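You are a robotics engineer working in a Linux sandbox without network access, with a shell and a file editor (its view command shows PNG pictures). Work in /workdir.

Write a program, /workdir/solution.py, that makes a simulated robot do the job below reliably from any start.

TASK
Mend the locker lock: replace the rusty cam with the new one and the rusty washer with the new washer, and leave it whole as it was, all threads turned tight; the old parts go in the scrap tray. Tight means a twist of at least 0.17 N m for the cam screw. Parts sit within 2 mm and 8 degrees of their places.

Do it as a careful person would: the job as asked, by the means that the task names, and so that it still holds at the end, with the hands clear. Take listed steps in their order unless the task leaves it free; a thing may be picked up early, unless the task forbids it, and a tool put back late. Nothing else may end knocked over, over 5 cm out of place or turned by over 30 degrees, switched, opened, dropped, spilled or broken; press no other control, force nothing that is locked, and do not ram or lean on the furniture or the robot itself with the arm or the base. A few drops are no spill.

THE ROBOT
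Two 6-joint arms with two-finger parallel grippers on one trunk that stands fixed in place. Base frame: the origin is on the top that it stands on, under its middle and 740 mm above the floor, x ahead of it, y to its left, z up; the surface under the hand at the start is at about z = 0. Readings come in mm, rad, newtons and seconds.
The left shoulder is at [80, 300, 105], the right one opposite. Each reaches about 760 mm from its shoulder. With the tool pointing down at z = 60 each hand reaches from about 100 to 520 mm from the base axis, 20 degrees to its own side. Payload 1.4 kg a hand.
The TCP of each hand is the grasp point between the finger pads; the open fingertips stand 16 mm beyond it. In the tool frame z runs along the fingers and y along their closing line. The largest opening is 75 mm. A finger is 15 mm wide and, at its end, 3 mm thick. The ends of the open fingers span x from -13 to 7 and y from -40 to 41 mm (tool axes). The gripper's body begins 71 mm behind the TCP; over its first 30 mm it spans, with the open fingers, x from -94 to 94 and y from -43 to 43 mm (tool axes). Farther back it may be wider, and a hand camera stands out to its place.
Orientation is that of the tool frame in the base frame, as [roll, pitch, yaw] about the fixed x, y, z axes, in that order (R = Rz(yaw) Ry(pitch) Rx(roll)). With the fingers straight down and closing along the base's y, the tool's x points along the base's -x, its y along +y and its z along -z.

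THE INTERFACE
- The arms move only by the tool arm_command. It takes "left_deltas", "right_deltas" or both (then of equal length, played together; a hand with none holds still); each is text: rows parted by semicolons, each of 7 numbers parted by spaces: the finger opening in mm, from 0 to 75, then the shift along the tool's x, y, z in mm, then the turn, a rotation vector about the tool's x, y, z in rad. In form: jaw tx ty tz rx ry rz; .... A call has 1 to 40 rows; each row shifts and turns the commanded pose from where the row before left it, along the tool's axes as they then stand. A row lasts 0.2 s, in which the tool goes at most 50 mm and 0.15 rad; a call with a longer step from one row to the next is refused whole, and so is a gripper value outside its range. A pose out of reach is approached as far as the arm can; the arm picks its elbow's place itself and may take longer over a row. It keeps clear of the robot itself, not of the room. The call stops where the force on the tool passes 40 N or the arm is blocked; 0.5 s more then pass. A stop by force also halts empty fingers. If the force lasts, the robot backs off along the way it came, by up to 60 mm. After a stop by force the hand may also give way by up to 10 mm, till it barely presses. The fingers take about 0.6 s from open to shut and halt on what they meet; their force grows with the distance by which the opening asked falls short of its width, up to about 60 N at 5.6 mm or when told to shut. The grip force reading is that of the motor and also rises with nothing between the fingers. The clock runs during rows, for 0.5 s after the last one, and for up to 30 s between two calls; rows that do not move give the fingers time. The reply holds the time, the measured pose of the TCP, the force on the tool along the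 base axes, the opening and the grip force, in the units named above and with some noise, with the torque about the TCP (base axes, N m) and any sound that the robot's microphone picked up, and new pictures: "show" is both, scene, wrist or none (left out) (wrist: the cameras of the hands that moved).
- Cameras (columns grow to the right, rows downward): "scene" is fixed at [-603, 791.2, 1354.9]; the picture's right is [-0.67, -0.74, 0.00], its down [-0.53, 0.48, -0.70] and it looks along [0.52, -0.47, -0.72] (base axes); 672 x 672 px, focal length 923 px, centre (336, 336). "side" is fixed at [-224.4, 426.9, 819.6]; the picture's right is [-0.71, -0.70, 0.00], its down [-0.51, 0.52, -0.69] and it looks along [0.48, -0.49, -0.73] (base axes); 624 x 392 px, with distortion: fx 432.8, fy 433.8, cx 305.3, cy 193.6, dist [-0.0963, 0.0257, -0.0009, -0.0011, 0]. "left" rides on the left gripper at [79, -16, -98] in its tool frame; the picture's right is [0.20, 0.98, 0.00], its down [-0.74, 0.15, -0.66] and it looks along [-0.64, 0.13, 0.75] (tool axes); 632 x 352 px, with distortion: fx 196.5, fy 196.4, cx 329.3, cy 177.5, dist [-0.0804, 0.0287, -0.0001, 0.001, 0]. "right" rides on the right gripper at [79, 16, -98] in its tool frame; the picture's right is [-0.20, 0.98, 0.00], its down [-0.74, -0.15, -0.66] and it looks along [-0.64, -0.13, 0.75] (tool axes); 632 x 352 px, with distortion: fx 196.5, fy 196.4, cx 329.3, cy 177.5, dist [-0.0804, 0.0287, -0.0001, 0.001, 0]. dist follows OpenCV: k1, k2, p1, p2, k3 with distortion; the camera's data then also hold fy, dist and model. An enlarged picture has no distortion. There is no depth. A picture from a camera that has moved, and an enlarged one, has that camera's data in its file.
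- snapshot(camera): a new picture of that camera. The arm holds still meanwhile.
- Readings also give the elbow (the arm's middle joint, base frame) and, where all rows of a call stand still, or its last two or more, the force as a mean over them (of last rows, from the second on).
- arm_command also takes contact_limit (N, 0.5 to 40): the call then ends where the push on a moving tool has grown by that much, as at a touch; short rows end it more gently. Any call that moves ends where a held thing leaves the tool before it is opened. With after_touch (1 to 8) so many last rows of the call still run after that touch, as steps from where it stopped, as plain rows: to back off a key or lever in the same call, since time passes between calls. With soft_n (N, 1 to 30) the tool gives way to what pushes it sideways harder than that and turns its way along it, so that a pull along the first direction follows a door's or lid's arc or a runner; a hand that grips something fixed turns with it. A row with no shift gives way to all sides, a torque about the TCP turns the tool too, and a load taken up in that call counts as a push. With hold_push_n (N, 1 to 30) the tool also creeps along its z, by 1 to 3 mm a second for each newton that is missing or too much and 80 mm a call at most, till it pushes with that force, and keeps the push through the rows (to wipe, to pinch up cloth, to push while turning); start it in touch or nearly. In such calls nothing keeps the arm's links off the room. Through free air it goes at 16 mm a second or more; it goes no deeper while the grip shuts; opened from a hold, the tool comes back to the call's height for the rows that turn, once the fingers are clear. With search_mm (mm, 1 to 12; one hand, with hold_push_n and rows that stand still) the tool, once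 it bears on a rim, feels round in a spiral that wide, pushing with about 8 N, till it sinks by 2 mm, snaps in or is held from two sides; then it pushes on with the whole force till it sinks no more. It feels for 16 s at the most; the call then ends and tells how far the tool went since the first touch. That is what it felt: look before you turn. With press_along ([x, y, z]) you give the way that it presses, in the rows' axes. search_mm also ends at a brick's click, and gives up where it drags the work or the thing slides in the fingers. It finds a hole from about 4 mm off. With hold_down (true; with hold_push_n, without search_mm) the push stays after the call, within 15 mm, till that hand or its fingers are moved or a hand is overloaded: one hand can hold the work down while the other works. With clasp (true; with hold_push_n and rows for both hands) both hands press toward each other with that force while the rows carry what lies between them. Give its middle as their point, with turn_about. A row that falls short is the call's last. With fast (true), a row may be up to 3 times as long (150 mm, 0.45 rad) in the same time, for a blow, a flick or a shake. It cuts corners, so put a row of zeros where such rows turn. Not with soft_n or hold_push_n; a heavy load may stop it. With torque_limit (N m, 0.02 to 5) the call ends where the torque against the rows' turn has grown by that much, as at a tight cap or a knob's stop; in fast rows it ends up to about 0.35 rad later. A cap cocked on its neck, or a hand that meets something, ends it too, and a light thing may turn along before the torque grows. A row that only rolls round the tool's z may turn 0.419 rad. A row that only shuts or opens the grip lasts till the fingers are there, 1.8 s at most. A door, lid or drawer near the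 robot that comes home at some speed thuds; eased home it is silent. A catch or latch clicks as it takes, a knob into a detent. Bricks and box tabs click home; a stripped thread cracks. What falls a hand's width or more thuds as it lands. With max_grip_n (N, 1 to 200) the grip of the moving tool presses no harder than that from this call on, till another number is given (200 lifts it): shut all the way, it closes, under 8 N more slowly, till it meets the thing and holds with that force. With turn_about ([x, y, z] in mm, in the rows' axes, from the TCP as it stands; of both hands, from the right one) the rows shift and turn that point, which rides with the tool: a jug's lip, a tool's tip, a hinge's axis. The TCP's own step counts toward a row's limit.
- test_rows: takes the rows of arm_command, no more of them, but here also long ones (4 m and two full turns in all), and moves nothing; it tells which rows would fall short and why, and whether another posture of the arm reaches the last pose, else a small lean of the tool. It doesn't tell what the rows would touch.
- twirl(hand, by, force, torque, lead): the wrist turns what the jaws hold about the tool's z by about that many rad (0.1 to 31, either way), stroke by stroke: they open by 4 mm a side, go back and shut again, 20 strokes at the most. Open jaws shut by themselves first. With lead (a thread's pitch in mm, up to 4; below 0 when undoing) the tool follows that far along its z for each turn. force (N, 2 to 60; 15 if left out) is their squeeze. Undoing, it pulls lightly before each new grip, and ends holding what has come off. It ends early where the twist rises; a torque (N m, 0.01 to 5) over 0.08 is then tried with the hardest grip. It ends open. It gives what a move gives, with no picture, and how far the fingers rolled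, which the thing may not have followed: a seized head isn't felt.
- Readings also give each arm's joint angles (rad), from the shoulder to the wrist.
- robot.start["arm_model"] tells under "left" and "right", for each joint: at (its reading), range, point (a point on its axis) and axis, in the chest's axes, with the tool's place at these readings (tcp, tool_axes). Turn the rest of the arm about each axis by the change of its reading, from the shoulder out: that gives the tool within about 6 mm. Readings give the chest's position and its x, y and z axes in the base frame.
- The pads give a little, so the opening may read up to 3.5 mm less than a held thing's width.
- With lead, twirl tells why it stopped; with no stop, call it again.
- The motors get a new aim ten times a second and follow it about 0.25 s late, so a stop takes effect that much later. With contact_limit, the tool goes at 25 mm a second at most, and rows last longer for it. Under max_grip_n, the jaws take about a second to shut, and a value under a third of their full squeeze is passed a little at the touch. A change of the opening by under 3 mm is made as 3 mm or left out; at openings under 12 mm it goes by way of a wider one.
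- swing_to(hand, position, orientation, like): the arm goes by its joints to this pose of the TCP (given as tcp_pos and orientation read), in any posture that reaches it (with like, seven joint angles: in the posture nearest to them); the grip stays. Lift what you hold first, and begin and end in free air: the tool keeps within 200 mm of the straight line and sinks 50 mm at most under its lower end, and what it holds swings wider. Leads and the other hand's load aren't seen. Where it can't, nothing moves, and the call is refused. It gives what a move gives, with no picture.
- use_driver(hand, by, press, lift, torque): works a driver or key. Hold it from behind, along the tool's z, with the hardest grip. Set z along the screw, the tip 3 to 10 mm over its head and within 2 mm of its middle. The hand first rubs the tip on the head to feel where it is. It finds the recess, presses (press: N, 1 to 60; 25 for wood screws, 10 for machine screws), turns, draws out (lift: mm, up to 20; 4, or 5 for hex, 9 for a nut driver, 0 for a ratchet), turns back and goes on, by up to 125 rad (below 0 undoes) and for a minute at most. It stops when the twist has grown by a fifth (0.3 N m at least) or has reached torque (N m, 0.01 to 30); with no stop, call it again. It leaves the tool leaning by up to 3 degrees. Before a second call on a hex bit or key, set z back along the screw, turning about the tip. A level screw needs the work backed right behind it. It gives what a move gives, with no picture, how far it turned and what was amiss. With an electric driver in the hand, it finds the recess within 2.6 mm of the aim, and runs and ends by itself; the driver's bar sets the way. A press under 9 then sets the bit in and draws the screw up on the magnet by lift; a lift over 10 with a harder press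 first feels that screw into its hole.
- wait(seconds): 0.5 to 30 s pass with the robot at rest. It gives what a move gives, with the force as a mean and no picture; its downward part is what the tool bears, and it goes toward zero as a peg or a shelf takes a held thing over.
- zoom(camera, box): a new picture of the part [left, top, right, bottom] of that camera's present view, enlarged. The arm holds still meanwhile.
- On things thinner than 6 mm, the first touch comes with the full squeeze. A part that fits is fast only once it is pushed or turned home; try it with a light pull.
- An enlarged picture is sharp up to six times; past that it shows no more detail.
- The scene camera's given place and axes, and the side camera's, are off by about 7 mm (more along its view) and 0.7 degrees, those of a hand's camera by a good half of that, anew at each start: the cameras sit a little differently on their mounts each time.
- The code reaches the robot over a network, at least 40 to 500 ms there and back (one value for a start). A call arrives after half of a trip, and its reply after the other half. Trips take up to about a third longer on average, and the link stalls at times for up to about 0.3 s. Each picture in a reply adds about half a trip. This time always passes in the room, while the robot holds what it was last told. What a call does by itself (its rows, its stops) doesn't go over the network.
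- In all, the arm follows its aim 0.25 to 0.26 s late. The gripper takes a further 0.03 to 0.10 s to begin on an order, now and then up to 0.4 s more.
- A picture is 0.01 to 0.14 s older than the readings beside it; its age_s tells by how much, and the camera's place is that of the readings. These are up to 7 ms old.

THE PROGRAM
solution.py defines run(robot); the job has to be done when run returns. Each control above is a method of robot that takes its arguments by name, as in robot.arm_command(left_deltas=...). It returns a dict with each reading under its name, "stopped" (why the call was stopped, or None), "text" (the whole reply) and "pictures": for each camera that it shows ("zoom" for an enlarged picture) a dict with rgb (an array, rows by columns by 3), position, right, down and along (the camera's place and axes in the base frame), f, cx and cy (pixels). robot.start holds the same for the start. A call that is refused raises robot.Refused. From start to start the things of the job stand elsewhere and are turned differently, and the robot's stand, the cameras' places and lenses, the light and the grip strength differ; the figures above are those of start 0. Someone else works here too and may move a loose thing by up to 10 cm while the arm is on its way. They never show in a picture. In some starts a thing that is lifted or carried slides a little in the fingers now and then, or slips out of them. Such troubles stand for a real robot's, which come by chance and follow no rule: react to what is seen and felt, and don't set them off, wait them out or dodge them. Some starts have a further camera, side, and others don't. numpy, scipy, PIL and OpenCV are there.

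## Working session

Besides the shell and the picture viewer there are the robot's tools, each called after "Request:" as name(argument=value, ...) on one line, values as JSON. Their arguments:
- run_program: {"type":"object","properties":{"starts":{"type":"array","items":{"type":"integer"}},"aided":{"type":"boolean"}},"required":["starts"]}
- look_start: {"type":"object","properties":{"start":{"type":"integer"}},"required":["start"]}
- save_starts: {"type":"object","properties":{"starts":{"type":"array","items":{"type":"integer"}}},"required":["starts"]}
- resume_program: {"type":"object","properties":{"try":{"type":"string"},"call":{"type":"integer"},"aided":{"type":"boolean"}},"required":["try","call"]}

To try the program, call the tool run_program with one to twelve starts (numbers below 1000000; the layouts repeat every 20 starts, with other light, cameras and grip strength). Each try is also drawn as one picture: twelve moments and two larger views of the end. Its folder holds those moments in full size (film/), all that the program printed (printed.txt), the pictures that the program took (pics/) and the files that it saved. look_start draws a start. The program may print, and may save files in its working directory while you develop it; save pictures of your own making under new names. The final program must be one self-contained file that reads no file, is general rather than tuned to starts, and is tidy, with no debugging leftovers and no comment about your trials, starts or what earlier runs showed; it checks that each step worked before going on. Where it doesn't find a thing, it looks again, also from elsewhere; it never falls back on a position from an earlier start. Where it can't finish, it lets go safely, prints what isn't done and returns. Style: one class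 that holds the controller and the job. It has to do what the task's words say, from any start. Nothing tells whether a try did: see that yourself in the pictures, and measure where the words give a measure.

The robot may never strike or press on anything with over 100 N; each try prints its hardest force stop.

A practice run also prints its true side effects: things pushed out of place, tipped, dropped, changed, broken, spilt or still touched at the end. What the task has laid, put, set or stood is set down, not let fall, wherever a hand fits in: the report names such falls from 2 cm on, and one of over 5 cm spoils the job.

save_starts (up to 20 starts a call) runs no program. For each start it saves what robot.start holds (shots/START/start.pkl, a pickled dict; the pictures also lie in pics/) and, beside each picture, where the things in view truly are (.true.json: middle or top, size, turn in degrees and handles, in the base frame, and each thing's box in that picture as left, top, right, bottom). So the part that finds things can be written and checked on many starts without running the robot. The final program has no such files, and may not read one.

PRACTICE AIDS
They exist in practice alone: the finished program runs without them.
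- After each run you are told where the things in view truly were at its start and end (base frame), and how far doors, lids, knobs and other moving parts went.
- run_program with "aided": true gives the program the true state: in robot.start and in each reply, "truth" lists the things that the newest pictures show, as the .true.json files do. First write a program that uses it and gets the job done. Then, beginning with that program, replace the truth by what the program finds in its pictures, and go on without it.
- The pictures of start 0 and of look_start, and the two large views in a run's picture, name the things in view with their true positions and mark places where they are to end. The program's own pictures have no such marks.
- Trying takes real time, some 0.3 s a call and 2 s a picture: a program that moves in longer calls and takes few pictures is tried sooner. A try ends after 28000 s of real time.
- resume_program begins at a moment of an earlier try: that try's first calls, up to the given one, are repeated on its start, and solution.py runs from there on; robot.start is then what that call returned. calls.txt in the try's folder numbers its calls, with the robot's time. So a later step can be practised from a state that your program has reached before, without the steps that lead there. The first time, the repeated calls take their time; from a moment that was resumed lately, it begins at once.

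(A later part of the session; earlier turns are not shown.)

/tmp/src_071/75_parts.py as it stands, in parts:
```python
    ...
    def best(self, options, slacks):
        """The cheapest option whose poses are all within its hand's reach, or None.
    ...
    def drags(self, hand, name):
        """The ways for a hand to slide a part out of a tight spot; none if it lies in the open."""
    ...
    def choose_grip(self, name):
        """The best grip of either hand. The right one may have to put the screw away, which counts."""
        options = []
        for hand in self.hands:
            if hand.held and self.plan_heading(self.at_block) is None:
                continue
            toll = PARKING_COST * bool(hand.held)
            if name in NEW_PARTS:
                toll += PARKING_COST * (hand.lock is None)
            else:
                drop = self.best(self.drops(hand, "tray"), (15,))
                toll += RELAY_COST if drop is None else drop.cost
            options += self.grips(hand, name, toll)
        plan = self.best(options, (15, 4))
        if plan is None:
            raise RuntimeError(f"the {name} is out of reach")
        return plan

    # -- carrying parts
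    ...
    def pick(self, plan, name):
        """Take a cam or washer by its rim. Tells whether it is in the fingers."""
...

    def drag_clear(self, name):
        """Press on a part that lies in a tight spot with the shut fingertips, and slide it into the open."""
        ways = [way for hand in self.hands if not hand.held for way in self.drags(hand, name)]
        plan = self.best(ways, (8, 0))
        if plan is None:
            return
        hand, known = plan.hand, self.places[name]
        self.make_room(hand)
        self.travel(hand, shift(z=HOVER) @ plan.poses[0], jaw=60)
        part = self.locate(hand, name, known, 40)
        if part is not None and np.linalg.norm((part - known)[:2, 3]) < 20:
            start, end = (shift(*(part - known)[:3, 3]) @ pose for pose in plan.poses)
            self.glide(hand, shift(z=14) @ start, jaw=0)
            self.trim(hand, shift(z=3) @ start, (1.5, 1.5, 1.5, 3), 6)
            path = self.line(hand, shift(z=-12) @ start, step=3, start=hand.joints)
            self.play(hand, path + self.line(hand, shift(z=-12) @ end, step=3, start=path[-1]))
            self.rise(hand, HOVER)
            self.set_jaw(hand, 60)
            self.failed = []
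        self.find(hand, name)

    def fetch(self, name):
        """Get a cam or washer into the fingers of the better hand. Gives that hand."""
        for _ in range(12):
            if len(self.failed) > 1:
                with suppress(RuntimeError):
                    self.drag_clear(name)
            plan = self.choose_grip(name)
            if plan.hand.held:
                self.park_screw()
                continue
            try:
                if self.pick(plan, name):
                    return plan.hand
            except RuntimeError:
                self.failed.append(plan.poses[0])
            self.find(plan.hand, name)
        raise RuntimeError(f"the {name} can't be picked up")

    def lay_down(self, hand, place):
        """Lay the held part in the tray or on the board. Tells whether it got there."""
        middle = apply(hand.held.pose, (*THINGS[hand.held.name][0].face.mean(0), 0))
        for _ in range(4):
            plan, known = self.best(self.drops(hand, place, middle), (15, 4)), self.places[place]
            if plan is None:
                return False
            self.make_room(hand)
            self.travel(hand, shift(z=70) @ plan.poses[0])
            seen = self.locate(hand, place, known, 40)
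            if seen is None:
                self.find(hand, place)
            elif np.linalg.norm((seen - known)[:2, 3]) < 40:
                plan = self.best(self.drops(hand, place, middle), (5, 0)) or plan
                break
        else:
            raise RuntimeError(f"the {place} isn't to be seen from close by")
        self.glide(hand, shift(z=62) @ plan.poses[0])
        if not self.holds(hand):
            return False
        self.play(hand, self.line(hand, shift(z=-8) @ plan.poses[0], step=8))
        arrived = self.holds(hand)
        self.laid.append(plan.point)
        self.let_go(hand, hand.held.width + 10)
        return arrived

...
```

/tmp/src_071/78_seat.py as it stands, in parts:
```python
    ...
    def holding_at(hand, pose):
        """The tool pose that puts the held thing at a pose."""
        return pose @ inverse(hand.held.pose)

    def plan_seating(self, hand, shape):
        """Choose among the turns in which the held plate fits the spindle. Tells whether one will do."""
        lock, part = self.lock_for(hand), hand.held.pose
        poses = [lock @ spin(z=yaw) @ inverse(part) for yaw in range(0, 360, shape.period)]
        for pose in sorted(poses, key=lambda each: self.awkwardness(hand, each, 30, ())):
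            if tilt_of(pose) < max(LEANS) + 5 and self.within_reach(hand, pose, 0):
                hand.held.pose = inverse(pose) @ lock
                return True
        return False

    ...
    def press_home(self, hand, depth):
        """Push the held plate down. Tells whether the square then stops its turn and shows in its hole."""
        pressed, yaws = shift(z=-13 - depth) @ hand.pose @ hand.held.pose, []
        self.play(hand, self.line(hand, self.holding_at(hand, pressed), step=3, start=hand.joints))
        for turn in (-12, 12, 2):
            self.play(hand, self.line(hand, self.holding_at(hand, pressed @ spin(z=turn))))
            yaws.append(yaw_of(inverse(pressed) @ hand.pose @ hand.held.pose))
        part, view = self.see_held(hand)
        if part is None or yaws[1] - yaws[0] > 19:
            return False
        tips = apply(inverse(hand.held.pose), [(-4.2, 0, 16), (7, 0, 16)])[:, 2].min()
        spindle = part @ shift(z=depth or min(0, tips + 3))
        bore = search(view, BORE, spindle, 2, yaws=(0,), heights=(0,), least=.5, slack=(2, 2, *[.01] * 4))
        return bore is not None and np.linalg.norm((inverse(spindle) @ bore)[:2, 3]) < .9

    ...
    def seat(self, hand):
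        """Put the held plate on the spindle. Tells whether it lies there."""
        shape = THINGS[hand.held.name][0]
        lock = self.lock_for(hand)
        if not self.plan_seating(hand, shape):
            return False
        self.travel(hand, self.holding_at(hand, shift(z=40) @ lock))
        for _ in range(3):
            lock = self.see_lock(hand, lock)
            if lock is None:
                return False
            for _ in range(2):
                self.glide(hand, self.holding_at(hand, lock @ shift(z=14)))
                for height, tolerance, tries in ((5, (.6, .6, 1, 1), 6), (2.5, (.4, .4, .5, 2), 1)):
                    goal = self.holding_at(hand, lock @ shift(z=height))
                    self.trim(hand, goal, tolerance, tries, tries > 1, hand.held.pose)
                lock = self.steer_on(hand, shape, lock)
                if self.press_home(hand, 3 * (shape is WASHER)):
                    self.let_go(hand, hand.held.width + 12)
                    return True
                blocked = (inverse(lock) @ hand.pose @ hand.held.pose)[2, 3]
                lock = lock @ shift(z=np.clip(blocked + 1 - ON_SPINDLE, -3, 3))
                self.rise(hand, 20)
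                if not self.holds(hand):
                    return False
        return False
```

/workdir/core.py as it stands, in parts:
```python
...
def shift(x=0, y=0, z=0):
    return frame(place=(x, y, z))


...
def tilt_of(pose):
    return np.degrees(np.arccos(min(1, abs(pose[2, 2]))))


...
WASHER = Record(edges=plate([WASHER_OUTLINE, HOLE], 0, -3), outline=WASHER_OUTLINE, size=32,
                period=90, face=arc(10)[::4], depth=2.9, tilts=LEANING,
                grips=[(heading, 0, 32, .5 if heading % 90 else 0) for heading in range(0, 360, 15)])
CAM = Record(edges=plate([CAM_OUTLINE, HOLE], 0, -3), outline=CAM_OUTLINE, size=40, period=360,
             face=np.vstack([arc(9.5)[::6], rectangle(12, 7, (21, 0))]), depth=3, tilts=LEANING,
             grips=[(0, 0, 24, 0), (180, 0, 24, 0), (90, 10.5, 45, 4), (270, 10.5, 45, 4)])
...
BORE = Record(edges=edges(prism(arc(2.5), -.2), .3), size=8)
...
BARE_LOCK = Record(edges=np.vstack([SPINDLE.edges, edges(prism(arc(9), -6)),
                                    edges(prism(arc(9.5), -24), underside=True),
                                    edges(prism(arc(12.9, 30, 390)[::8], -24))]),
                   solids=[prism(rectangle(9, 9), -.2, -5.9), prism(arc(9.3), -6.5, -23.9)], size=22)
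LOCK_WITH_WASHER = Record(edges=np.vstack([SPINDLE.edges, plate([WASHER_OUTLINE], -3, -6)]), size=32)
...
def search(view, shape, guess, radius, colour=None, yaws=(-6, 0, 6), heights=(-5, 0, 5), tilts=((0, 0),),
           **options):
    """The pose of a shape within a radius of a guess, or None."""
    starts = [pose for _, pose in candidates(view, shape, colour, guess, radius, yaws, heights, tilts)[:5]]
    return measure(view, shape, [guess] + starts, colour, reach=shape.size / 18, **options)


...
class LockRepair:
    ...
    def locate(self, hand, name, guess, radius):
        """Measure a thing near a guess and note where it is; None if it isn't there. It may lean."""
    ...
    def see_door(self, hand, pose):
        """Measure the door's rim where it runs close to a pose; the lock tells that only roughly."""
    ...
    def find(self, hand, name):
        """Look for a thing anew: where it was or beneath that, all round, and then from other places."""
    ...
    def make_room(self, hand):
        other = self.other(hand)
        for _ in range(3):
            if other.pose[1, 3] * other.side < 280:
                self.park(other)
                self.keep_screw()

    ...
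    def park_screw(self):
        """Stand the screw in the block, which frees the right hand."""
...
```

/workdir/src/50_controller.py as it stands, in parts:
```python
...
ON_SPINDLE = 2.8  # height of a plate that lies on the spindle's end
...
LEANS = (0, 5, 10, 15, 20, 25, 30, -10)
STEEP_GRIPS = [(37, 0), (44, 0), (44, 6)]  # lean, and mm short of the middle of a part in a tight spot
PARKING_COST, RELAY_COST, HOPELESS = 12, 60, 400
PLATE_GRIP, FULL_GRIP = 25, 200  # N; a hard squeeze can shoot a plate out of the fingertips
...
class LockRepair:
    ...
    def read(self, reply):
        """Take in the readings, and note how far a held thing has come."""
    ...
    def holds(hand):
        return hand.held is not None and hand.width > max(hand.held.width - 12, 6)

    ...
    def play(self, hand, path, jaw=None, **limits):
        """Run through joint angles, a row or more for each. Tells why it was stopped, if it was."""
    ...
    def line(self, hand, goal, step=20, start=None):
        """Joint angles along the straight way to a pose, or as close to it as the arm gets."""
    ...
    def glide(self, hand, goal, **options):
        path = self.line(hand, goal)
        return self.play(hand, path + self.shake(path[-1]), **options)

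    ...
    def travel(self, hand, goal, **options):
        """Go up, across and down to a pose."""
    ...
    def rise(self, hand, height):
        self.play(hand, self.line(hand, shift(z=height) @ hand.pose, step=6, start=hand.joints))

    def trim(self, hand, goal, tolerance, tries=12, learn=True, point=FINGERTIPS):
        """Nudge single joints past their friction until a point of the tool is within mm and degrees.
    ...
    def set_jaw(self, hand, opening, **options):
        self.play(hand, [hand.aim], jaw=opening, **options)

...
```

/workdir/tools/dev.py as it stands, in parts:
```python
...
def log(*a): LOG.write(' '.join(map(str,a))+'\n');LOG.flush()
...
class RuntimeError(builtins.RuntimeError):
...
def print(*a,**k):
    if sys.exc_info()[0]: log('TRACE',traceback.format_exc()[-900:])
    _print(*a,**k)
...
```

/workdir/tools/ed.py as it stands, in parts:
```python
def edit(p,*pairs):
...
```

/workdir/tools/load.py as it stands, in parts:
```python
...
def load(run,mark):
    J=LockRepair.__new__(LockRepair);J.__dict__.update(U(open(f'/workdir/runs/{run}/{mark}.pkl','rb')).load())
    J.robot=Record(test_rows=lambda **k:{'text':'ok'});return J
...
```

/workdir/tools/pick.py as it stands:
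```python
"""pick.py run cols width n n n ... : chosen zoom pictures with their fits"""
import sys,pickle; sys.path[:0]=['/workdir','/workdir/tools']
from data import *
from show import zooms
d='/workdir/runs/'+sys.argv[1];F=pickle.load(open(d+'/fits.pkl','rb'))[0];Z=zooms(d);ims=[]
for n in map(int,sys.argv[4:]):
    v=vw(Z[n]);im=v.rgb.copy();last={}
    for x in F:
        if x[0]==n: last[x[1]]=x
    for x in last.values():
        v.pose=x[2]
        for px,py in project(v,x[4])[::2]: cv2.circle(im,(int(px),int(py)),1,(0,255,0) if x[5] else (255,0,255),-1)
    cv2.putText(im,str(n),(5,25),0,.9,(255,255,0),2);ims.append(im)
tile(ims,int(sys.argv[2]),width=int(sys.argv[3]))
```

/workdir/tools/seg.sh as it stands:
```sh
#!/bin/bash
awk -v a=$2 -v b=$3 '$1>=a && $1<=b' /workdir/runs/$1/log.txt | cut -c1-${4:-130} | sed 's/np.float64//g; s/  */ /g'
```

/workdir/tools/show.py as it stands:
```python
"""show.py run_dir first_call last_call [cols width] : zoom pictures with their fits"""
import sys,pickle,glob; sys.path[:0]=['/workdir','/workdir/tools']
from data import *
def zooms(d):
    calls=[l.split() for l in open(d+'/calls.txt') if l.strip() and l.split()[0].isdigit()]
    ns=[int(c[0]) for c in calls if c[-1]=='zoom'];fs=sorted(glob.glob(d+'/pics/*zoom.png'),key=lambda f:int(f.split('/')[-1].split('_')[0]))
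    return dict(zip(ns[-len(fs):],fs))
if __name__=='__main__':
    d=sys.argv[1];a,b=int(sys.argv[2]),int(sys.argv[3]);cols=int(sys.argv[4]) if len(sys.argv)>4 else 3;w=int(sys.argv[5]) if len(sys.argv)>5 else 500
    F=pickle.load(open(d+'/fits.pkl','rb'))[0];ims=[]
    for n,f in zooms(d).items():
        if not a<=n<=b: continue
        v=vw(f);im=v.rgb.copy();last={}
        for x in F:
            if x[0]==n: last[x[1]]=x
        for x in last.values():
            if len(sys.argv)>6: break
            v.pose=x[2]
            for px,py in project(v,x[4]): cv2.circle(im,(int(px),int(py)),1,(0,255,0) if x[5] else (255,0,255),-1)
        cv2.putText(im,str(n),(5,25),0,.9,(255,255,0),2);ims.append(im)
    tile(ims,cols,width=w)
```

View /workdir/pics/b.png

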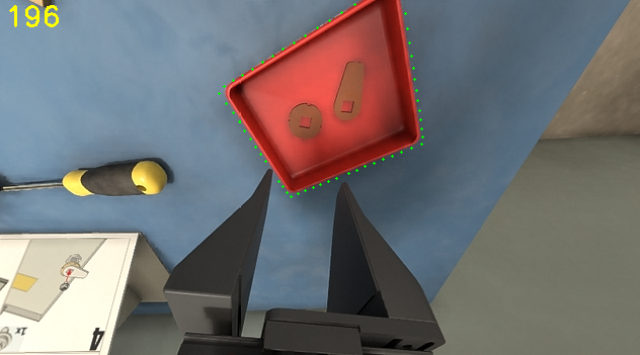

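```bash
cd /workdir; python3 - <<'EOF'
import glob,re
import numpy as np
rows=[]
for d in sorted(glob.glob('runs/0[67]*_start*')):
    try: L=open(d+'/log.txt',errors='ignore').read().split('\n')
    except: continue
    for i,l in enumerate(L):
        if ' press_home ' in l:
            ys=[float(x) for x in re.findall(r'float64\(([-0-9.]+)\)',l)]
            if len(ys)<4: continue
            r=(ys[2]-ys[1]+180)%360-180
            prev=L[max(0,i-8):i]
            st=[p for p in prev if ' steer ' in p]
            part=[p for p in prev if re.search('fit (WASHER|CAM) OK',p)]
            bore=[p for p in prev if 'fit BORE' in p]
            lock=[p for p in L[:i] if re.search('fit (BARE_LOCK|LOCK_WITH_WASHER) OK',p)]
            z=lambda p: float(re.search(r'\[\s*([-0-9. e]+)\]',p).group(1).split()[2])
            rows.append((part[-1].split()[2] if part else '?',l.split()[2],round(r,1),st[-1].split()[2:4] if st else '',re.search(r' z ([-0-9.]+)',st[-1]).group(1) if st else '',round(z(part[-1])-z(lock[-1]),1) if part else '',bore[-1].split()[3:5] if bore else '',d[5:]))
for k in ('WASHER','CAM'):
    T=[r[2] for r in rows if r[0]==k and r[1]=='True'];print(k,len(T),np.sort(T))
    print(' dz',np.sort([r[5] for r in rows if r[0]==k and r[1]=='True']))
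for r in rows:
    if r[1]!='True': print(r)
EOF
```

```text
WASHER 49 [14.7 15.1 15.2 15.3 15.5 15.5 15.5 15.5 15.5 15.9 16.1 16.2 16.4 16.4
 16.4 16.5 16.5 16.6 16.6 16.7 16.7 16.8 16.8 16.8 16.8 16.9 16.9 17.
 17.1 17.1 17.2 17.2 17.4 17.4 17.5 17.7 17.7 17.7 17.8 17.9 17.9 18.
 18.2 18.3 18.4 18.5 18.5 18.5 19.2]
 dz [-4.3 -4.2 -3.9 -3.8 -3.8 -3.8 -3.8 -3.6 -3.5 -3.4 -3.3 -3.3 -3.3 -3.2
 -3.2 -3.2 -3.2 -3.1 -3.1 -3.1 -3.  -3.  -2.9 -2.9 -2.8 -2.7 -2.6 -2.6
 -2.6 -2.6 -2.5 -2.5 -2.5 -2.4 -2.2 -2.  -2.  -1.8 -1.6 -1.6 -1.5 -1.1
 -1.1 -1.  -0.8 -0.8 -0.7 -0.1  0.1]
CAM 47 [15.1 15.2 15.4 15.5 15.5 15.9 16.1 16.2 16.3 16.3 16.6 16.7 16.7 16.8
 16.8 16.8 16.9 16.9 16.9 16.9 16.9 16.9 17.  17.  17.  17.1 17.1 17.2
 17.2 17.3 17.3 17.4 17.4 17.4 17.5 17.5 17.5 17.5 17.5 17.6 17.7 17.8
 17.8 18.2 18.3 18.8 18.8]
 dz [-2.8 -2.3 -2.3 -2.  -1.9 -1.5 -1.4 -1.4 -1.3 -1.3 -1.2 -1.1 -1.1 -1.
 -0.9 -0.9 -0.9 -0.8 -0.7 -0.7 -0.6 -0.6 -0.5 -0.4 -0.3 -0.2 -0.2 -0.1
 -0.1  0.1  0.1  0.2  0.3  0.4  0.4  0.4  0.5  0.5  0.8  0.9  0.9  0.9
  1.   1.2  1.4  1.7  2.6]
('CAM', 'False', 18.5, ['14', 'none'], '2.0', 1.4, ['NO', '0.24'], '060_start81')
('CAM', 'False', 19.1, ['14', 'none'], '2.7', 3.3, ['NO', '0.35'], '060_start81')
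('CAM', 'False', 19.8, ['14', 'none'], '1.8', 1.6, '', '060_start81')
('CAM', 'False', 20.3, ['14', 'none'], '2.1', 1.4, '', '060_start81')
('CAM', 'False', 21.3, ['14', '-1.3,-1.7,4.8'], '1.4', 1.6, '', '060_start81')
('CAM', 'False', 21.4, ['14', 'none'], '1.9', 1.6, '', '060_start81')
('CAM', 'False', 18.5, ['14', 'none'], '2.1', 2.9, ['OK', '0.55'], '060_start81')
('CAM', 'False', 20.0, ['14', '-1.0,1.3,4.3'], '2.1', 4.3, ['OK', '0.55'], '060_start81')
('CAM', 'False', 20.4, ['14', 'none'], '1.7', 1.8, '', '060_start81')
('CAM', 'False', 22.5, ['14', '-0.7,-1.8,2.2'], '1.8', 1.9, '', '060_start81')
('CAM', 'False', 20.5, ['14', 'none'], '1.8', 2.0, '', '060_start81')
('CAM', 'False', 20.2, ['14', 'none'], '1.6', 2.1, '', '060_start81')
('CAM', 'False', 18.5, ['14', 'none'], '2.2', 1.8, ['NO', '0.43'], '060_start81')
('CAM', 'False', 19.2, ['14', 'none'], '3.0', 4.0, ['NO', '0.46'], '060_start81')
('CAM', 'False', 19.9, ['14', 'none'], '1.3', 1.5, '', '060_start81')
('CAM', 'False', 20.4, ['14', 'none'], '3.5', 1.7, '', '060_start81')
('CAM', 'False', 20.8, ['14', 'none'], '1.6', 1.8, '', '060_start81')
('CAM', 'False', 21.7, ['14', 'none'], '1.8', 1.8, '', '060_start81')
('CAM', 'False', 18.4, ['14', '0.8,1.1,5.1'], '4.0', 1.7, ['OK', '0.53'], '060_start83')
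('WASHER', 'False', 18.5, ['14', 'none'], '5.6', 1.3, ['NO', '0.34'], '060_start87')
('WASHER', 'False', 14.8, ['4', 'none'], '1.3', -4.5, ['OK', '0.60'], '060_start87')
('WASHER', 'False', 18.6, ['14', '2.4,0.4,4.3'], '4.4', 2.4, ['NO', '0.39'], '060_start90')
('WASHER', 'False', 19.6, ['left', '15'], '5.8', 3.1, ['NO', '0.31'], '062_start107')
('WASHER', 'False', 19.6, ['left', '18'], '3.0', 1.9, '', '062_start119')
('WASHER', 'False', 20.6, ['left', '25'], '3.8', 2.6, '', '062_start119')
('WASHER', 'False', 18.5, ['left', '27'], '2.8', 2.8, '', '062_start119')
('CAM', 'False', 19.7, ['left', '15'], '3.9', 3.5, '', '063_start121')
('CAM', 'False', 21.4, ['left', '14'], '3.6', 3.4, '', '063_start121')
('CAM', 'False', 21.5, ['left', '17'], '5.4', 4.5, '', '063_start121')
('CAM', 'False', 21.5, ['left', '19'], '2.2', 4.8, '', '063_start121')
('CAM', 'False', 18.4, ['right', '2'], '1.4', 0.4, ['OK', '0.52'], '071_start159')
('CAM', 'False', 18.1, ['right', '3'], '1.5', -1.5, ['NO', '0.39'], '071_start168')
('WASHER', 'False', 19.4, ['left', '14'], '0.0', -1.7, '', '071_start172')
('WASHER', 'False', 19.4, ['left', '14'], '6.6', 2.7, '', '071_start172')
('WASHER', 'False', 17.1, ['left', '43'], '2.8', -1.7, '', '071_start172')
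('WASHER', 'False', 22.9, ['left', '56'], '1.3', 3.1, '', '071_start172')
```

```bash
cd /workdir; tools/seg.sh 071_start167 422 475 150 | grep -av "fit STACK\|fit SCREW"; echo; tools/seg.sh 069_start144 430 476 150 | grep -av "fit STACK\|fit SCREW"; sed -n '436,446p' runs/071_start167/calls.txt
```

```text
422 trim True 1 [-0.2 -0.2 -1.5] -> [ 0.18 0.49 -0.34] [ 0.8 -1.2 -0.7]
423 fit OPEN_LOCK OK 0.60 0.47 [302.94 -84.77 60.92] yaw 90.2 [-2.7 -0.8]
423 tip [-0.1 -0. -2.1]
424 trim True 1 [-0.3 -0.1 -1.5] -> [-0.25 1.35 -0.28] [ 1. -1.3 -0.8]
425 fit OPEN_LOCK OK 0.61 0.46 [302.93 -84.96 60.82] yaw 90.1 [-2.7 -0.8]
425 tip [-0.4 0.1 -3.2]
425 lower_screw ['.', '.', (145.88)] -> True w 41.9 9.2 t 730.7
426 twist -210 {'pull': -9} did -207.7 rise -0.8 w 9.0 0.06 51.8 
431 let_go ['right', 24] -> w 41.9 23.9 t 743.4
431 MARK start_thread 743.4
433 screw height 4.77 []
434 trim True 1 [ 2.1 2.9 -3.2] -> [-0.33 0.86 -0.47] [ 2.1 -4.5 1.3]
435 pinch_head ['.', (145.88)] -> True w 41.9 9.2 t 753.2
436 twist -210 {'pull': -2, 'torque_limit': 0.1} did -207.7 rise -0.6 w 9.2 0.04 51.7 
439 screw height 4.12 []
440 trim True 1 [-0.4 4.6 -0.8] -> [ 0.62 0.12 -0.42] [-1.2 -0.3 0.4]
441 STOP stopped in row 1 (right hand): the held thing left the tool; the commanded pose is now the measured one
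444 pinch_head ['.', (145.88)] -> False w 41.9 23.9 t 774.1
446 screw height 4.02 []
450 trim True 4 [-1.4 -2.9 -5.3] -> [-0.34 -0.13 -0.51] [ 2.5 -3.3 0.7]
451 pinch_head ['.', (145.88)] -> True w 41.9 9.2 t 782.0
452 twist -210 {'pull': -2, 'torque_limit': 0.1} did -208.8 rise -0.8 w 9.2 0.01 51.9 
455 screw height 3.63 []
457 trim True 2 [2.3 0.8 0.4] -> [-0.28 -0.23 -0.25] [-0.8 -0.7 0.1]
458 pinch_head ['.', (145.88)] -> True w 41.9 9.0 t 801.1
459 twist -210 {'pull': -2, 'torque_limit': 0.1} did -208.0 rise -0.9 w 9.0 0.04 52.3 
462 screw height 3.19 []
467 trim True 5 [-0.4 3.1 -1.5] -> [ 0.02 -0.25 -0.29] [-0.8 -0. -0. ]
469 pinch_head ['.', (145.88)] -> False w 41.9 23.9 t 825.2
472 screw height 3.52 []
475 trim True 3 [-1.4 0.2 -2.6] -> [ 0.31 -0.1 -0.49] [ 0.4 0.5 -0.1]

430 twist -210 {'pull': -2, 'torque_limit': 0.1} did -207.2 rise -1.3 w 9.1 0.08 58.7 
433 screw height 1.85 []
438 trim True 5 [-7. 0.1 -3.5] -> [-0.7 0.03 -0.54] [-0.7 -1.6 0.5]
440 pinch_head ['.', (127.56)] -> False w 60.0 24.0 t 807.8
442 screw height 2.62 []
447 trim True 5 [-1.9 1.7 -4.4] -> [-0.13 0.8 0.38] [ 0.5 -2.1 0.4]
448 pinch_head ['.', (127.56)] -> True w 60.0 9.1 t 817.5
449 twist -210 {'pull': -2, 'torque_limit': 0.1} did -207.3 rise -0.5 w 9.1 0.05 57.7 
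452 screw height 1.93 []
455 trim True 3 [-9.1 -0.5 -6.6] -> [0.9 0.61 0.55] [ 0.9 -2.4 0.5]
456 pinch_head ['.', (127.56)] -> True w 60.0 9.4 t 837.9
457 twist -210 {'pull': -2, 'torque_limit': 0.1} did -206.9 rise -0.7 w 9.4 0.09 58.3 
460 screw height 0.8 []
462 trim True 2 [-8.3 2.7 -5.6] -> [ 0.36 -0.05 -0.34] [-0.5 -1.8 0.4]
463 pinch_head ['.', (127.56)] -> True w 60.0 9.1 t 856.9
464 twist -210 {'pull': -2, 'torque_limit': 0.1} did -207.1 rise -1.7 w 9.1 0.05 57.5 
467 screw height 0.44 []
469 trim True 2 [-7.6 1.3 -2.9] -> [ 0.83 -0.39 -0.5 ] [-0.2 -2.3 0.7]
471 pinch_head ['.', (82.56)] -> False w 60.0 24.0 t 876.5
473 screw height 0.49 []
474 trim True 1 [ 0.2 0.3 -3.4] -> [-0.14 -0.45 0.43] [ 0.3 -2.6 0.3]
475 pinch_head ['.', (82.56)] -> True w 60.0 9.1 t 881.1
476 twist 45 {} did 42.6 rise 0.1 w 9.1 -0.03 57.6 
436 760.1 s arm_command
437 761.6 s arm_command
438 768.3 s arm_command
439 768.5 s zoom
440 770.3 s arm_command
441 771.4 s arm_command
442 772.3 s swing_to
443 773.1 s swing_to
444 774.1 s arm_command
445 775.2 s arm_command
446 775.4 s zoom
```

```bash
cd /workdir; cat > /tmp/e11.py <<'EOF'
import sys,glob; sys.path.insert(0,'/workdir/tools')
from ed import edit
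edit('src/78_seat.py',('yaws[1] - yaws[0] > 19:','yaws[1] - yaws[0] > 19.5:'),
('np.clip(blocked + 1 - ON_SPINDLE, -3, 3)','np.clip(blocked + 1 - ON_SPINDLE, -1, 3)'),
('''                if not self.holds(hand):
                    return False
        return False
''','''                if not self.holds(hand) or tilt_of(self.holding_at(hand, lock)) > SEATING_LEAN:
                    return False
        return False
'''),
('tilt_of(pose) < max(LEANS) + 5','tilt_of(pose) < SEATING_LEAN'))
edit('src/50_controller.py',('''STEEP_GRIPS =''','''SEATING_LEAN = 35  # a plate that sits more askew than this in the fingers is laid down and taken anew
STEEP_GRIPS ='''))
EOF
python3 /tmp/e11.py; python3 - <<'EOF'
import pickle
d=pickle.load(open('/workdir/runs/062_start101/scrap_rusty_washer.pkl','rb'));print(d.keys(),d['places'].keys(),vars(d['left']).keys(),d['n'])
d=pickle.load(open('/workdir/runs/071_start101/scrap_rusty_washer.pkl','rb'));print(d.keys(),d['places'].keys(),vars(d['left']).keys())
EOF
tools/res.sh 062_start101 scrap_rusty_washer "J.fit_new('new washer')"; tools/seg.sh 062_start101 197 226 150 | grep -av "trim True"
```

```text
dict_keys(['left', 'right', 'hands', 'places', 'ring', 'laid', 'failed', 'screw_parked', 'n']) dict_keys(['tray', 'new cam', 'new washer', 'board', 'lock', 'door', 'rusty cam', 'screw', 'rusty washer']) dict_keys(['name', 'side', 'jaw', 'held', 'lock', 'rest', 'limits', 'points', 'axes', 'tool', 'breakaway', 'focal', 'centre', 'size', 'pose', 'joints', 'width', 'aim', 'command', 'stated_mount', 'mount']) 197
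dict_keys(['left', 'right', 'hands', 'places', 'ring', 'laid', 'failed', 'screw_parked', 'n']) dict_keys(['tray', 'new cam', 'new washer', 'board', 'lock', 'door', 'rusty cam', 'screw', 'rusty washer']) dict_keys(['name', 'side', 'jaw', 'held', 'lock', 'rest', 'limits', 'points', 'axes', 'tool', 'breakaway', 'focal', 'centre', 'size', 'pose', 'joints', 'width', 'aim', 'command', 'stated_mount', 'mount'])
197 MARK scrap_rusty_washer 423.5
197 red (array([378.8, 276.2, 33.3]), 89)
197 find ['left', 'tray'] -> w 41.8 9.0 t 423.5
197 in_tray ['rusty washer'] -> True w 41.8 9.0 t 423.5
197 MARK scrap_rusty_washer 423.5
197 plan left cost 15.1 h285 l15 open 46 slack 15
199 fit WASHER NO 0.11 0.10 [164.43 -0.92 -7.17] yaw 29.2 [-0.3 0.2]
199 fit WASHER NO 0.09 0.07 [163.28 -4.4 -3.75] yaw 31.0 [ 13.8 -22.3]
199 pick ['.', 'new washer'] -> False w 59.8 9.0 t 433.2
201 fit WASHER NO 0.45 0.36 [262.58 -97.59 16.85] yaw 43.8 [0.9 2.7]
201 fit WASHER NO 0.07 0.70 [202.63 -39.23 7.21] yaw 28.8 [-1.5 2.1]
202 fit WASHER NO 0.45 0.73 [263.08 -55.17 48.48] yaw 44.1 [ 7.1 -3.1]
202 fit WASHER NO 0.43 0.73 [270.06 -60.8 37.56] yaw 67.5 [ 13.3 -23.6]
204 fit WASHER OK 0.88 0.73 [303.14 -75.13 8.06] yaw 126.6 [-0.9 0.7]
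204 find ['left', 'new washer'] -> w 59.8 9.0 t 436.1
204 plan left cost 119.2 h225 l10 open 46 slack 4
206 fit WASHER OK 0.83 0.70 [306.87 -69.99 6.14] yaw 36.7 [-0.6 1.3]
207 fit ? OK 0.89 0.64 [310.23 -62.14 43.49] yaw 85.1 [-0.3 -0.2]
207 plan left cost 117.2 h210 l10 open 39 slack 4
209 fit WASHER OK 0.88 0.71 [305.51 -70.65 5.51] yaw 36.6 [-0.4 1.2]
221 trim False 12 [ -1.7 -3.4 -32.1] -> [ -1.61 -2.79 -32.32] [0.5 1.7 0.2]
221 pick ['.', 'new washer'] -> False w 39.2 9.0 t 473.0
223 fit WASHER OK 0.82 0.70 [304.38 -71.67 7.18] yaw 36.6 [-0.6 1.2]
223 find ['left', 'new washer'] -> w 39.4 9.0 t 474.8
223 plan left cost 114.9 h315 l10 open 46 slack 4
225 fit WASHER NO 0.36 0.70 [306.77 -64.55 3.27] yaw 86.0 [-1.6 2.2]
225 fit WASHER NO 0.30 0.68 [320.07 -58.99 -11.56] yaw 116.9 [ 7.3 22.1]
225 pick ['.', 'new washer'] -> False w 60.3 9.0 t 485.2
```

Request:
resume_program(try="062_start101", call=197)

```text
start 101: the program ran to its end; ended at 950 s after 308 calls; force stops 2, the hardest at 40 N; side effects: rp screw is still touched; picture: runs/072_start101/film.png
truly, at the start (base frame, mm): new washer middle [225.0, -40.0, 2.0], turned 34.0 degrees; new cam middle [197.0, 133.0, 18.0], turned -108.0 degrees; cam screw middle [300.0, -90.0, 57.0], turned -90.0 degrees; rusty cam middle [300.0, -79.0, 58.0], turned -90.0 degrees; rusty washer middle [300.0, -90.0, 55.0], turned -90.0 degrees; scrap tray top [379.0, 275.0, 4.0], turned -86.0 degrees; red scrap tray middle [379.0, 275.0, 15.0], turned -86.0 degrees; cross screwdriver middle [390.0, 47.0, 15.0], turned -97.0 degrees; spares board middle [210.0, 92.0, 10.0], turned -108.0 degrees; leaflet middle [609.0, -64.0, 133.0], turned -84.0 degrees
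truly, at the end (base frame, mm): new washer middle [300.0, -90.0, 56.0], turned 179.0 degrees; new cam middle [195.0, 129.0, 18.0], turned -109.0 degrees; cam screw middle [366.0, -403.0, 112.0], turned -80.0 degrees; rusty cam middle [378.0, 296.0, 6.0], turned 4.0 degrees; rusty washer middle [386.0, 254.0, 6.0], turned -3.0 degrees; scrap tray top [379.0, 275.0, 4.0], turned -86.0 degrees; cross screwdriver middle [390.0, 47.0, 15.0], turned -97.0 degrees; spares board middle [207.0, 88.0, 10.0], turned -109.0 degrees; leaflet middle [609.0, -64.0, 133.0], turned -84.0 degrees; red scrap tray middle [379.0, 275.0, 15.0], turned -86.0 degrees
```

```bash
cd /workdir; cat runs/072_start101/printed.txt; tools/seg.sh 072_start101 197 520 140 | grep -av "trim True\|fit WASHER NO\|fit BARE" | head -70
```

```text
197 plan left cost 15.1 h285 l15 open 46 slack 15
199 pick ['.', 'new washer'] -> False w 59.8 9.0 t 431.8
206 fit WASHER OK 0.87 0.73 [303.04 -75. 7.74] yaw 126.6 [-0.6 0.6]
206 find ['left', 'new washer'] -> w 59.8 9.0 t 436.6
206 plan left cost 187.3 h225 l15 open 46 slack 15
208 fit WASHER OK 0.82 0.71 [306.99 -70.11 6.73] yaw 36.9 [-0.8 1.3]
209 fit ? OK 0.87 0.63 [309.98 -60.48 44.1 ] yaw 85.2 [-0.7 0.4]
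209 plan left cost 208.3 h225 l15 open 46 slack 8
211 fit WASHER OK 0.87 0.71 [307.32 -69.57 5.82] yaw 36.9 [-1.1 1. ]
225 trim False 14 [ 4. 2.7 -33. ] -> [ 4.23 3.35 -33.67] [1.9 0.4 0.7]
225 pick ['.', 'new washer'] -> False w 47.7 9.0 t 474.7
229 fit WASHER OK 0.82 0.70 [308.01 -70.88 7.18] yaw 36.7 [-1.3 1. ]
229 find ['left', 'new washer'] -> w 47.7 9.0 t 478.4
229 plan left cost 214.9 h225 l15 open 46 slack 15
231 fit WASHER OK 0.83 0.71 [307.67 -69.87 6.42] yaw 36.9 [-1.3 1. ]
232 fit ? OK 0.87 0.64 [311.25 -59.98 43.96] yaw 85.2 [-1.1 0.1]
232 plan left cost 218.0 h225 l15 open 46 slack 8
234 fit WASHER OK 0.87 0.71 [306.76 -69.46 5.87] yaw 36.8 [-1.1 1. ]
248 trim False 14 [ 1.3 2.2 -32.6] -> [ 0.7 2.44 -33.08] [1.3 1. 0.6]
248 pick ['.', 'new washer'] -> False w 45.4 9.0 t 511.6
252 fit WASHER OK 0.81 0.70 [308.05 -71.19 7.01] yaw 36.7 [-1.3 1.1]
252 find ['left', 'new washer'] -> w 45.4 9.0 t 515.1
252 dragplan left 136.2 [310.33 -59.9 23.99] [ 5.22 39.66] 164 10
254 fit WASHER OK 0.64 0.71 [303.74 -65.46 5.29] yaw 36.9 [-0.5 0.3]
263 trim False 8 [ 13.5 28.8 -50.8] -> [ 15.04 30.74 -53.01] [ 9.5 -1.9 2.6]
270 fit WASHER OK 0.58 0.70 [310.31 -67.86 1.77] yaw 37.2 [-4.7 -0.7]
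270 find ['left', 'new washer'] -> w 60.3 9.0 t 550.9
270 drag_clear ['new washer'] -> w 60.3 9.0 t 550.9
270 plan left cost 208.5 h225 l15 open 46 slack 15
272 fit WASHER OK 0.84 0.71 [304.84 -70.06 6.69] yaw 126.5 [-1.1 0.8]
273 fit ? OK 0.86 0.54 [304.95 -70.48 44.2 ] yaw 85.4 [-0.3 0.5]
273 plan left cost 152.5 h225 l44 open 39 slack 8
275 fit WASHER OK 0.89 0.72 [308.54 -70.36 6.6 ] yaw 37.9 [-3.1 1.7]
277 fit WASHER OK 0.87 0.73 [306.3 -70.59 5.87] yaw 37.8 [-3.2 1.4]
291 trim False 14 [ -4.8 2.1 -28. ] -> [ -6.31 1.79 -27.98] [1.9 1.5 0.3]
291 pick ['.', 'new washer'] -> False w 39.2 9.0 t 590.0
295 fit WASHER OK 0.90 0.72 [310.94 -71.34 6.93] yaw 37.8 [-3.2 1.6]
295 find ['left', 'new washer'] -> w 39.4 9.0 t 593.5
295 plan left cost 163.2 h225 l44 open 46 slack 15
297 fit WASHER OK 0.86 0.73 [307.59 -71.39 6.74] yaw 37.8 [-3.2 1.7]
298 fit ? OK 0.77 0.64 [305.62 -73.02 42.43] yaw 83.4 [-2.5 -0.7]
298 plan left cost 144.8 h225 l44 open 46 slack 8
300 fit WASHER OK 0.87 0.73 [305.66 -71.02 5.85] yaw 37.7 [-3.2 1.5]
314 trim False 14 [ -3.6 -0.3 -26.1] -> [ -5.47 -0.95 -25.98] [1.2 1. 0.1]
314 pick ['.', 'new washer'] -> False w 45.0 9.0 t 626.8
318 fit WASHER OK 0.90 0.72 [310.67 -71.19 7.22] yaw 38.1 [-3.2 1.6]
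318 find ['left', 'new washer'] -> w 45.1 9.0 t 630.3
318 dragplan left 25.2 [312.95 -59.87 24.22] [ 5.22 39.66] 164 10
320 fit WASHER OK 0.64 0.70 [301.54 -66.11 5.14] yaw 36.6 [-1. 0.4]
329 trim False 8 [ -1.7 24.4 -47.4] -> [ -1.07 25.77 -49.14] [8.6 1.5 0.4]
336 fit WASHER OK 0.63 0.70 [303.83 -65.44 6.18] yaw 36.7 [-1.2 0.8]
336 find ['left', 'new washer'] -> w 60.3 9.0 t 668.0
336 drag_clear ['new washer'] -> w 60.3 9.0 t 668.0
336 plan left cost 113.4 h225 l44 open 46 slack 15
338 fit WASHER OK 0.87 0.72 [309.08 -70.33 7.01] yaw 37.9 [-3.1 1.8]
339 fit ? OK 0.78 0.64 [311.71 -67.87 44.06] yaw 82.8 [-2.2 -1.2]
339 plan left cost 167.4 h225 l44 open 46 slack 8
341 fit WASHER OK 0.88 0.72 [306.8 -70.87 6.02] yaw 37.8 [-3.3 1.6]
355 trim False 14 [ 2.6 -1.8 -25.4] -> [ 2.1 -1.64 -25.58] [ 0.8 -0.3 0.6]
355 pick ['.', 'new washer'] -> False w 45.4 9.0 t 702.2
359 fit WASHER OK 0.90 0.72 [310.34 -71.8 7.45] yaw 37.8 [-3.1 1.7]
359 find ['left', 'new washer'] -> w 45.6 9.0 t 705.7
359 plan left cost 173.2 h225 l10 open 46 slack 4
361 fit WASHER OK 0.82 0.71 [305.72 -70.13 6.74] yaw 36.6 [-1.1 1.1]
362 fit ? OK 0.86 0.64 [306.91 -61.28 43.99] yaw 85.1 [-0.9 0.3]
362 plan left cost 202.7 h225 l10 open 46 slack 4
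364 fit WASHER OK 0.85 0.71 [305.26 -69.97 5.66] yaw 36.5 [-0.7 1. ]
378 trim False 14 [ 0.5 0.6 -32.7] -> [ -1.24 0.77 -33.37] [1.9 0.9 0.3]
378 pick ['.', 'new washer'] -> False w 44.8 9.0 t 739.4
382 fit WASHER OK 0.79 0.70 [307.58 -70.12 7.46] yaw 36.7 [-1.3 1. ]
```

```bash
cd /workdir; tools/seg.sh 072_start101 383 520 140 | grep -av "trim True\|fit WASHER NO\|fit BARE" | head -40; python3 tools/pick.py 072_start101 2 640 254 270 275 320
```

```text
384 fit WASHER OK 0.71 0.72 [302.17 -65.27 5.34] yaw 127.1 [-0.9 -1. ]
385 STOP stopped in row 3 (left hand): the force on the tool passed its limit at 40 N (the readings are from after the 
388 STOP stopped in row 4 (left hand): the force on the tool passed its limit at 40 N (the readings are from after the 
400 fit WASHER OK 0.81 0.72 [315.53 -46.75 6.54] yaw 37.3 [-1.1 -1.2]
400 find ['left', 'new washer'] -> w 60.3 9.0 t 771.9
400 drag_clear ['new washer'] -> w 60.3 9.0 t 771.9
400 plan left cost 89.9 h225 l44 open 46 slack 15
402 fit WASHER OK 0.90 0.72 [321. -55.22 5.92] yaw 37.8 [-2.9 2. ]
403 fit ? OK 0.80 0.61 [325.54 -54.48 43.48] yaw 81.1 [-1.5 -0.8]
403 plan left cost 88.2 h225 l20 open 46 slack 8
405 fit WASHER OK 0.91 0.71 [317.98 -54.25 5.64] yaw 36.8 [-1.6 1. ]
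419 trim False 14 [ -2.2 6.6 -27.9] -> [ -3.77 6.45 -28.28] [3.1 2.3 0.1]
419 pick ['.', 'new washer'] -> False w 45.1 9.0 t 807.0
423 fit WASHER OK 0.83 0.70 [320.35 -55.18 7.11] yaw 36.8 [-1.9 1.2]
423 find ['left', 'new washer'] -> w 45.1 9.0 t 810.5
423 plan left cost 93.7 h225 l37 open 46 slack 15
425 fit WASHER OK 0.88 0.72 [320.56 -54.62 6.47] yaw 37.4 [-2.6 1.7]
426 fit ? OK 0.79 0.59 [326.6 -51.43 44.58] yaw 82.3 [-1.2 0.1]
426 plan left cost 97.5 h225 l44 open 46 slack 8
428 fit WASHER OK 0.86 0.72 [317.01 -55.42 6.38] yaw 37.7 [-3.2 1.8]
433 fit WASHER OK 0.86 0.72 [317.68 -54.8 6.27] yaw 37.9 [-3.1 1.8]
439 fit WASHER OK 0.85 0.72 [317.39 -53.98 6.13] yaw 37.9 [-3. 1.7]
444 pick ['.', 'new washer'] -> True w 30.6 9.0 t 846.9
444 seat ['left'] -> False w 30.6 9.0 t 846.9
446 fit BOARD OK 0.83 0.59 [215.92 88.03 7.44] yaw 67.1 [0.3 1.3]
451 let_go ['left', 42] -> w 41.8 9.0 t 863.4
451 lay_down ['left', 'board'] -> True w 41.8 9.0 t 863.4
456 fit WASHER OK 0.76 0.68 [242.21 118.36 12.41] yaw 96.5 [0.5 0.7]
456 find ['left', 'new washer'] -> w 59.7 9.0 t 868.0
456 regain ['left', 'new washer'] -> w 59.7 9.0 t 868.0
456 plan left cost 29.9 h210 l15 open 46 slack 15
458 fit WASHER OK 0.87 0.71 [243.51 116.66 11.58] yaw 96.5 [-0.8 0.3]
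459 fit BOARD OK 0.78 0.63 [206.14 88.99 7.54] yaw 65.3 [-0.6 0.4]
459 plan left cost 28.2 h180 l15 open 46 slack 8
461 fit WASHER OK 0.83 0.71 [243.75 114.82 11.35] yaw 96.3 [-0.8 0.8]
463 fit WASHER OK 0.86 0.72 [244.47 115.24 11.75] yaw 96.6 [-0.9 0.8]
469 fit WASHER OK 0.86 0.72 [243.95 115.27 11.76] yaw 96.5 [-0.9 0.8]
475 fit WASHER OK 0.86 0.72 [243.47 115.14 11.49] yaw 96.5 [-0.9 0.8]
483 pick ['.', 'new washer'] -> True w 30.7 9.0 t 913.0
486 fit WASHER OK 0.88 0.58 [300.64 -92.34 99.2 ] yaw 85.5 [-1.4 0.5]
```

View /workdir/pics/a.png

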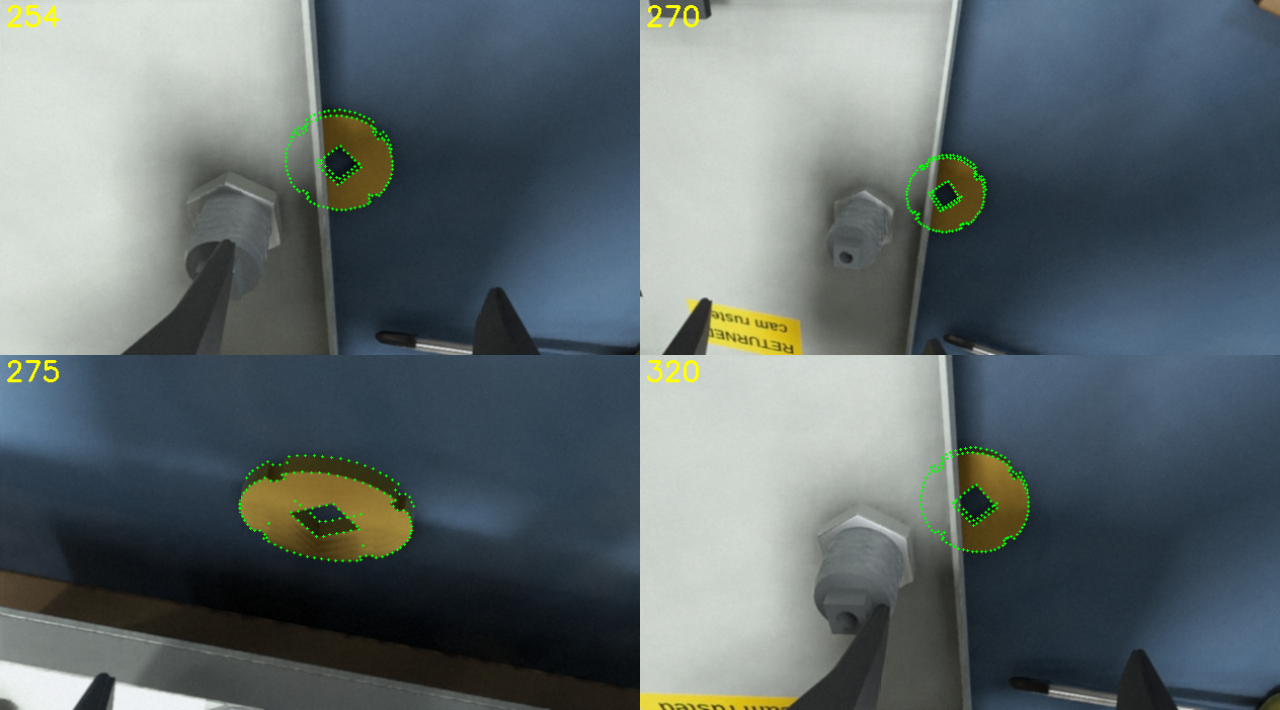

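```bash
cd /workdir; cat > /tmp/e12.py <<'EOF'
import sys,glob; sys.path.insert(0,'/workdir/tools')
from ed import edit
edit('src/75_parts.py',(('    def drag_clear(self, name):','    def lay_down('),'''    def drag_clear(self, name):
        """Press on a part that lies in a tight spot with the shut fingertips, and slide it into the open."""
        ways = [way for hand in self.hands if not hand.held for way in self.drags(hand, name)]
        plan = self.best(ways, (8, 0))
        if plan is None:
            return
        hand = plan.hand
        self.make_room(hand)
        self.travel(hand, shift(z=70) @ plan.poses[0], jaw=60)
        if self.locate(hand, name, self.places[name], 40) is not None:
            self.see_door(hand, self.places[name])
            plan = self.best(self.drags(hand, name), (4, 0))
            if plan is not None:
                start, end = plan.poses
                self.travel(hand, shift(z=70) @ start, jaw=0)
                self.glide(hand, shift(z=14) @ start)
                if self.trim(hand, shift(z=3) @ start, (1.5, 1.5, 1.5, 3), 6):
                    path = self.line(hand, shift(z=-12) @ start, step=3, start=hand.joints)
                    self.play(hand, path + self.line(hand, shift(z=-12) @ end, step=3, start=path[-1]))
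                    self.failed = []
                else:
                    self.failed.append(start)
                self.rise(hand, 60)
                self.set_jaw(hand, 60)
        self.find(hand, name)

    def fetch(self, name):
        """Get a cam or washer into the fingers of the better hand. Gives that hand."""
        for _ in range(12):
            plan = self.choose_grip(name)
            if plan is None or plan.cost > CRAMPED or len(self.failed) > 1:
                with suppress(RuntimeError):
                    self.drag_clear(name)
                plan = self.choose_grip(name)
            if plan is None:
                raise RuntimeError(f"the {name} is out of reach")
            if plan.hand.held:
                self.park_screw()
                continue
            try:
                if self.pick(plan, name):
                    return plan.hand
            except RuntimeError:
                self.failed.append(plan.poses[0])
            self.find(plan.hand, name)
        raise RuntimeError(f"the {name} can't be picked up")

'''),
('''        plan = self.best(options, (15, 4))
        if plan is None:
            raise RuntimeError(f"the {name} is out of reach")
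        return plan
''','''        return self.best(options, (15, 4))
'''),
('''"""The best grip of either hand. The right one may have to put the screw away, which counts."""''',
 '''"""The best grip of either hand, or None. It counts that the screw may have to be put away."""'''))
edit('src/50_controller.py',('PARKING_COST, RELAY_COST, HOPELESS = 12, 60, 400','PARKING_COST, RELAY_COST, CRAMPED, HOPELESS = 12, 60, 140, 400'))
EOF
python3 /tmp/e12.py; tools/res.sh 062_start101 scrap_rusty_washer "J.fit_new('new washer')"; cat runs/0{63,69,71}_start*/log.txt | grep -a " plan [lr]" | awk '{print int($5/20)*20}' | sort -n | uniq -c
```

```text
197 MARK scrap_rusty_washer 423.5
    261 0
     52 20
     25 40
     12 60
     19 80
     14 100
      6 120
      5 140
```

Request:
resume_program(try="062_start101", call=197)

```text
start 101: the program ran to its end; ended at 654 s after 125 calls; force stops 0; side effects: rp screw is still touched; picture: runs/073_start101/film.png
truly, at the start (base frame, mm): new washer middle [225.0, -40.0, 2.0], turned 34.0 degrees; new cam middle [197.0, 133.0, 18.0], turned -108.0 degrees; cam screw middle [300.0, -90.0, 57.0], turned -90.0 degrees; rusty cam middle [300.0, -79.0, 58.0], turned -90.0 degrees; rusty washer middle [300.0, -90.0, 55.0], turned -90.0 degrees; scrap tray top [379.0, 275.0, 4.0], turned -86.0 degrees; red scrap tray middle [379.0, 275.0, 15.0], turned -86.0 degrees; cross screwdriver middle [390.0, 47.0, 15.0], turned -97.0 degrees; spares board middle [210.0, 92.0, 10.0], turned -108.0 degrees; leaflet middle [609.0, -64.0, 133.0], turned -84.0 degrees
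truly, at the end (base frame, mm): new washer middle [300.0, -90.0, 56.0], turned 90.0 degrees; new cam middle [197.0, 133.0, 18.0], turned -108.0 degrees; cam screw middle [366.0, -403.0, 112.0], turned -80.0 degrees; rusty cam middle [378.0, 296.0, 6.0], turned 4.0 degrees; rusty washer middle [386.0, 254.0, 6.0], turned -3.0 degrees; scrap tray top [379.0, 275.0, 4.0], turned -86.0 degrees; cross screwdriver middle [390.0, 47.0, 15.0], turned -97.0 degrees; spares board middle [210.0, 92.0, 10.0], turned -108.0 degrees; leaflet middle [609.0, -64.0, 133.0], turned -84.0 degrees; red scrap tray middle [379.0, 275.0, 15.0], turned -86.0 degrees
```

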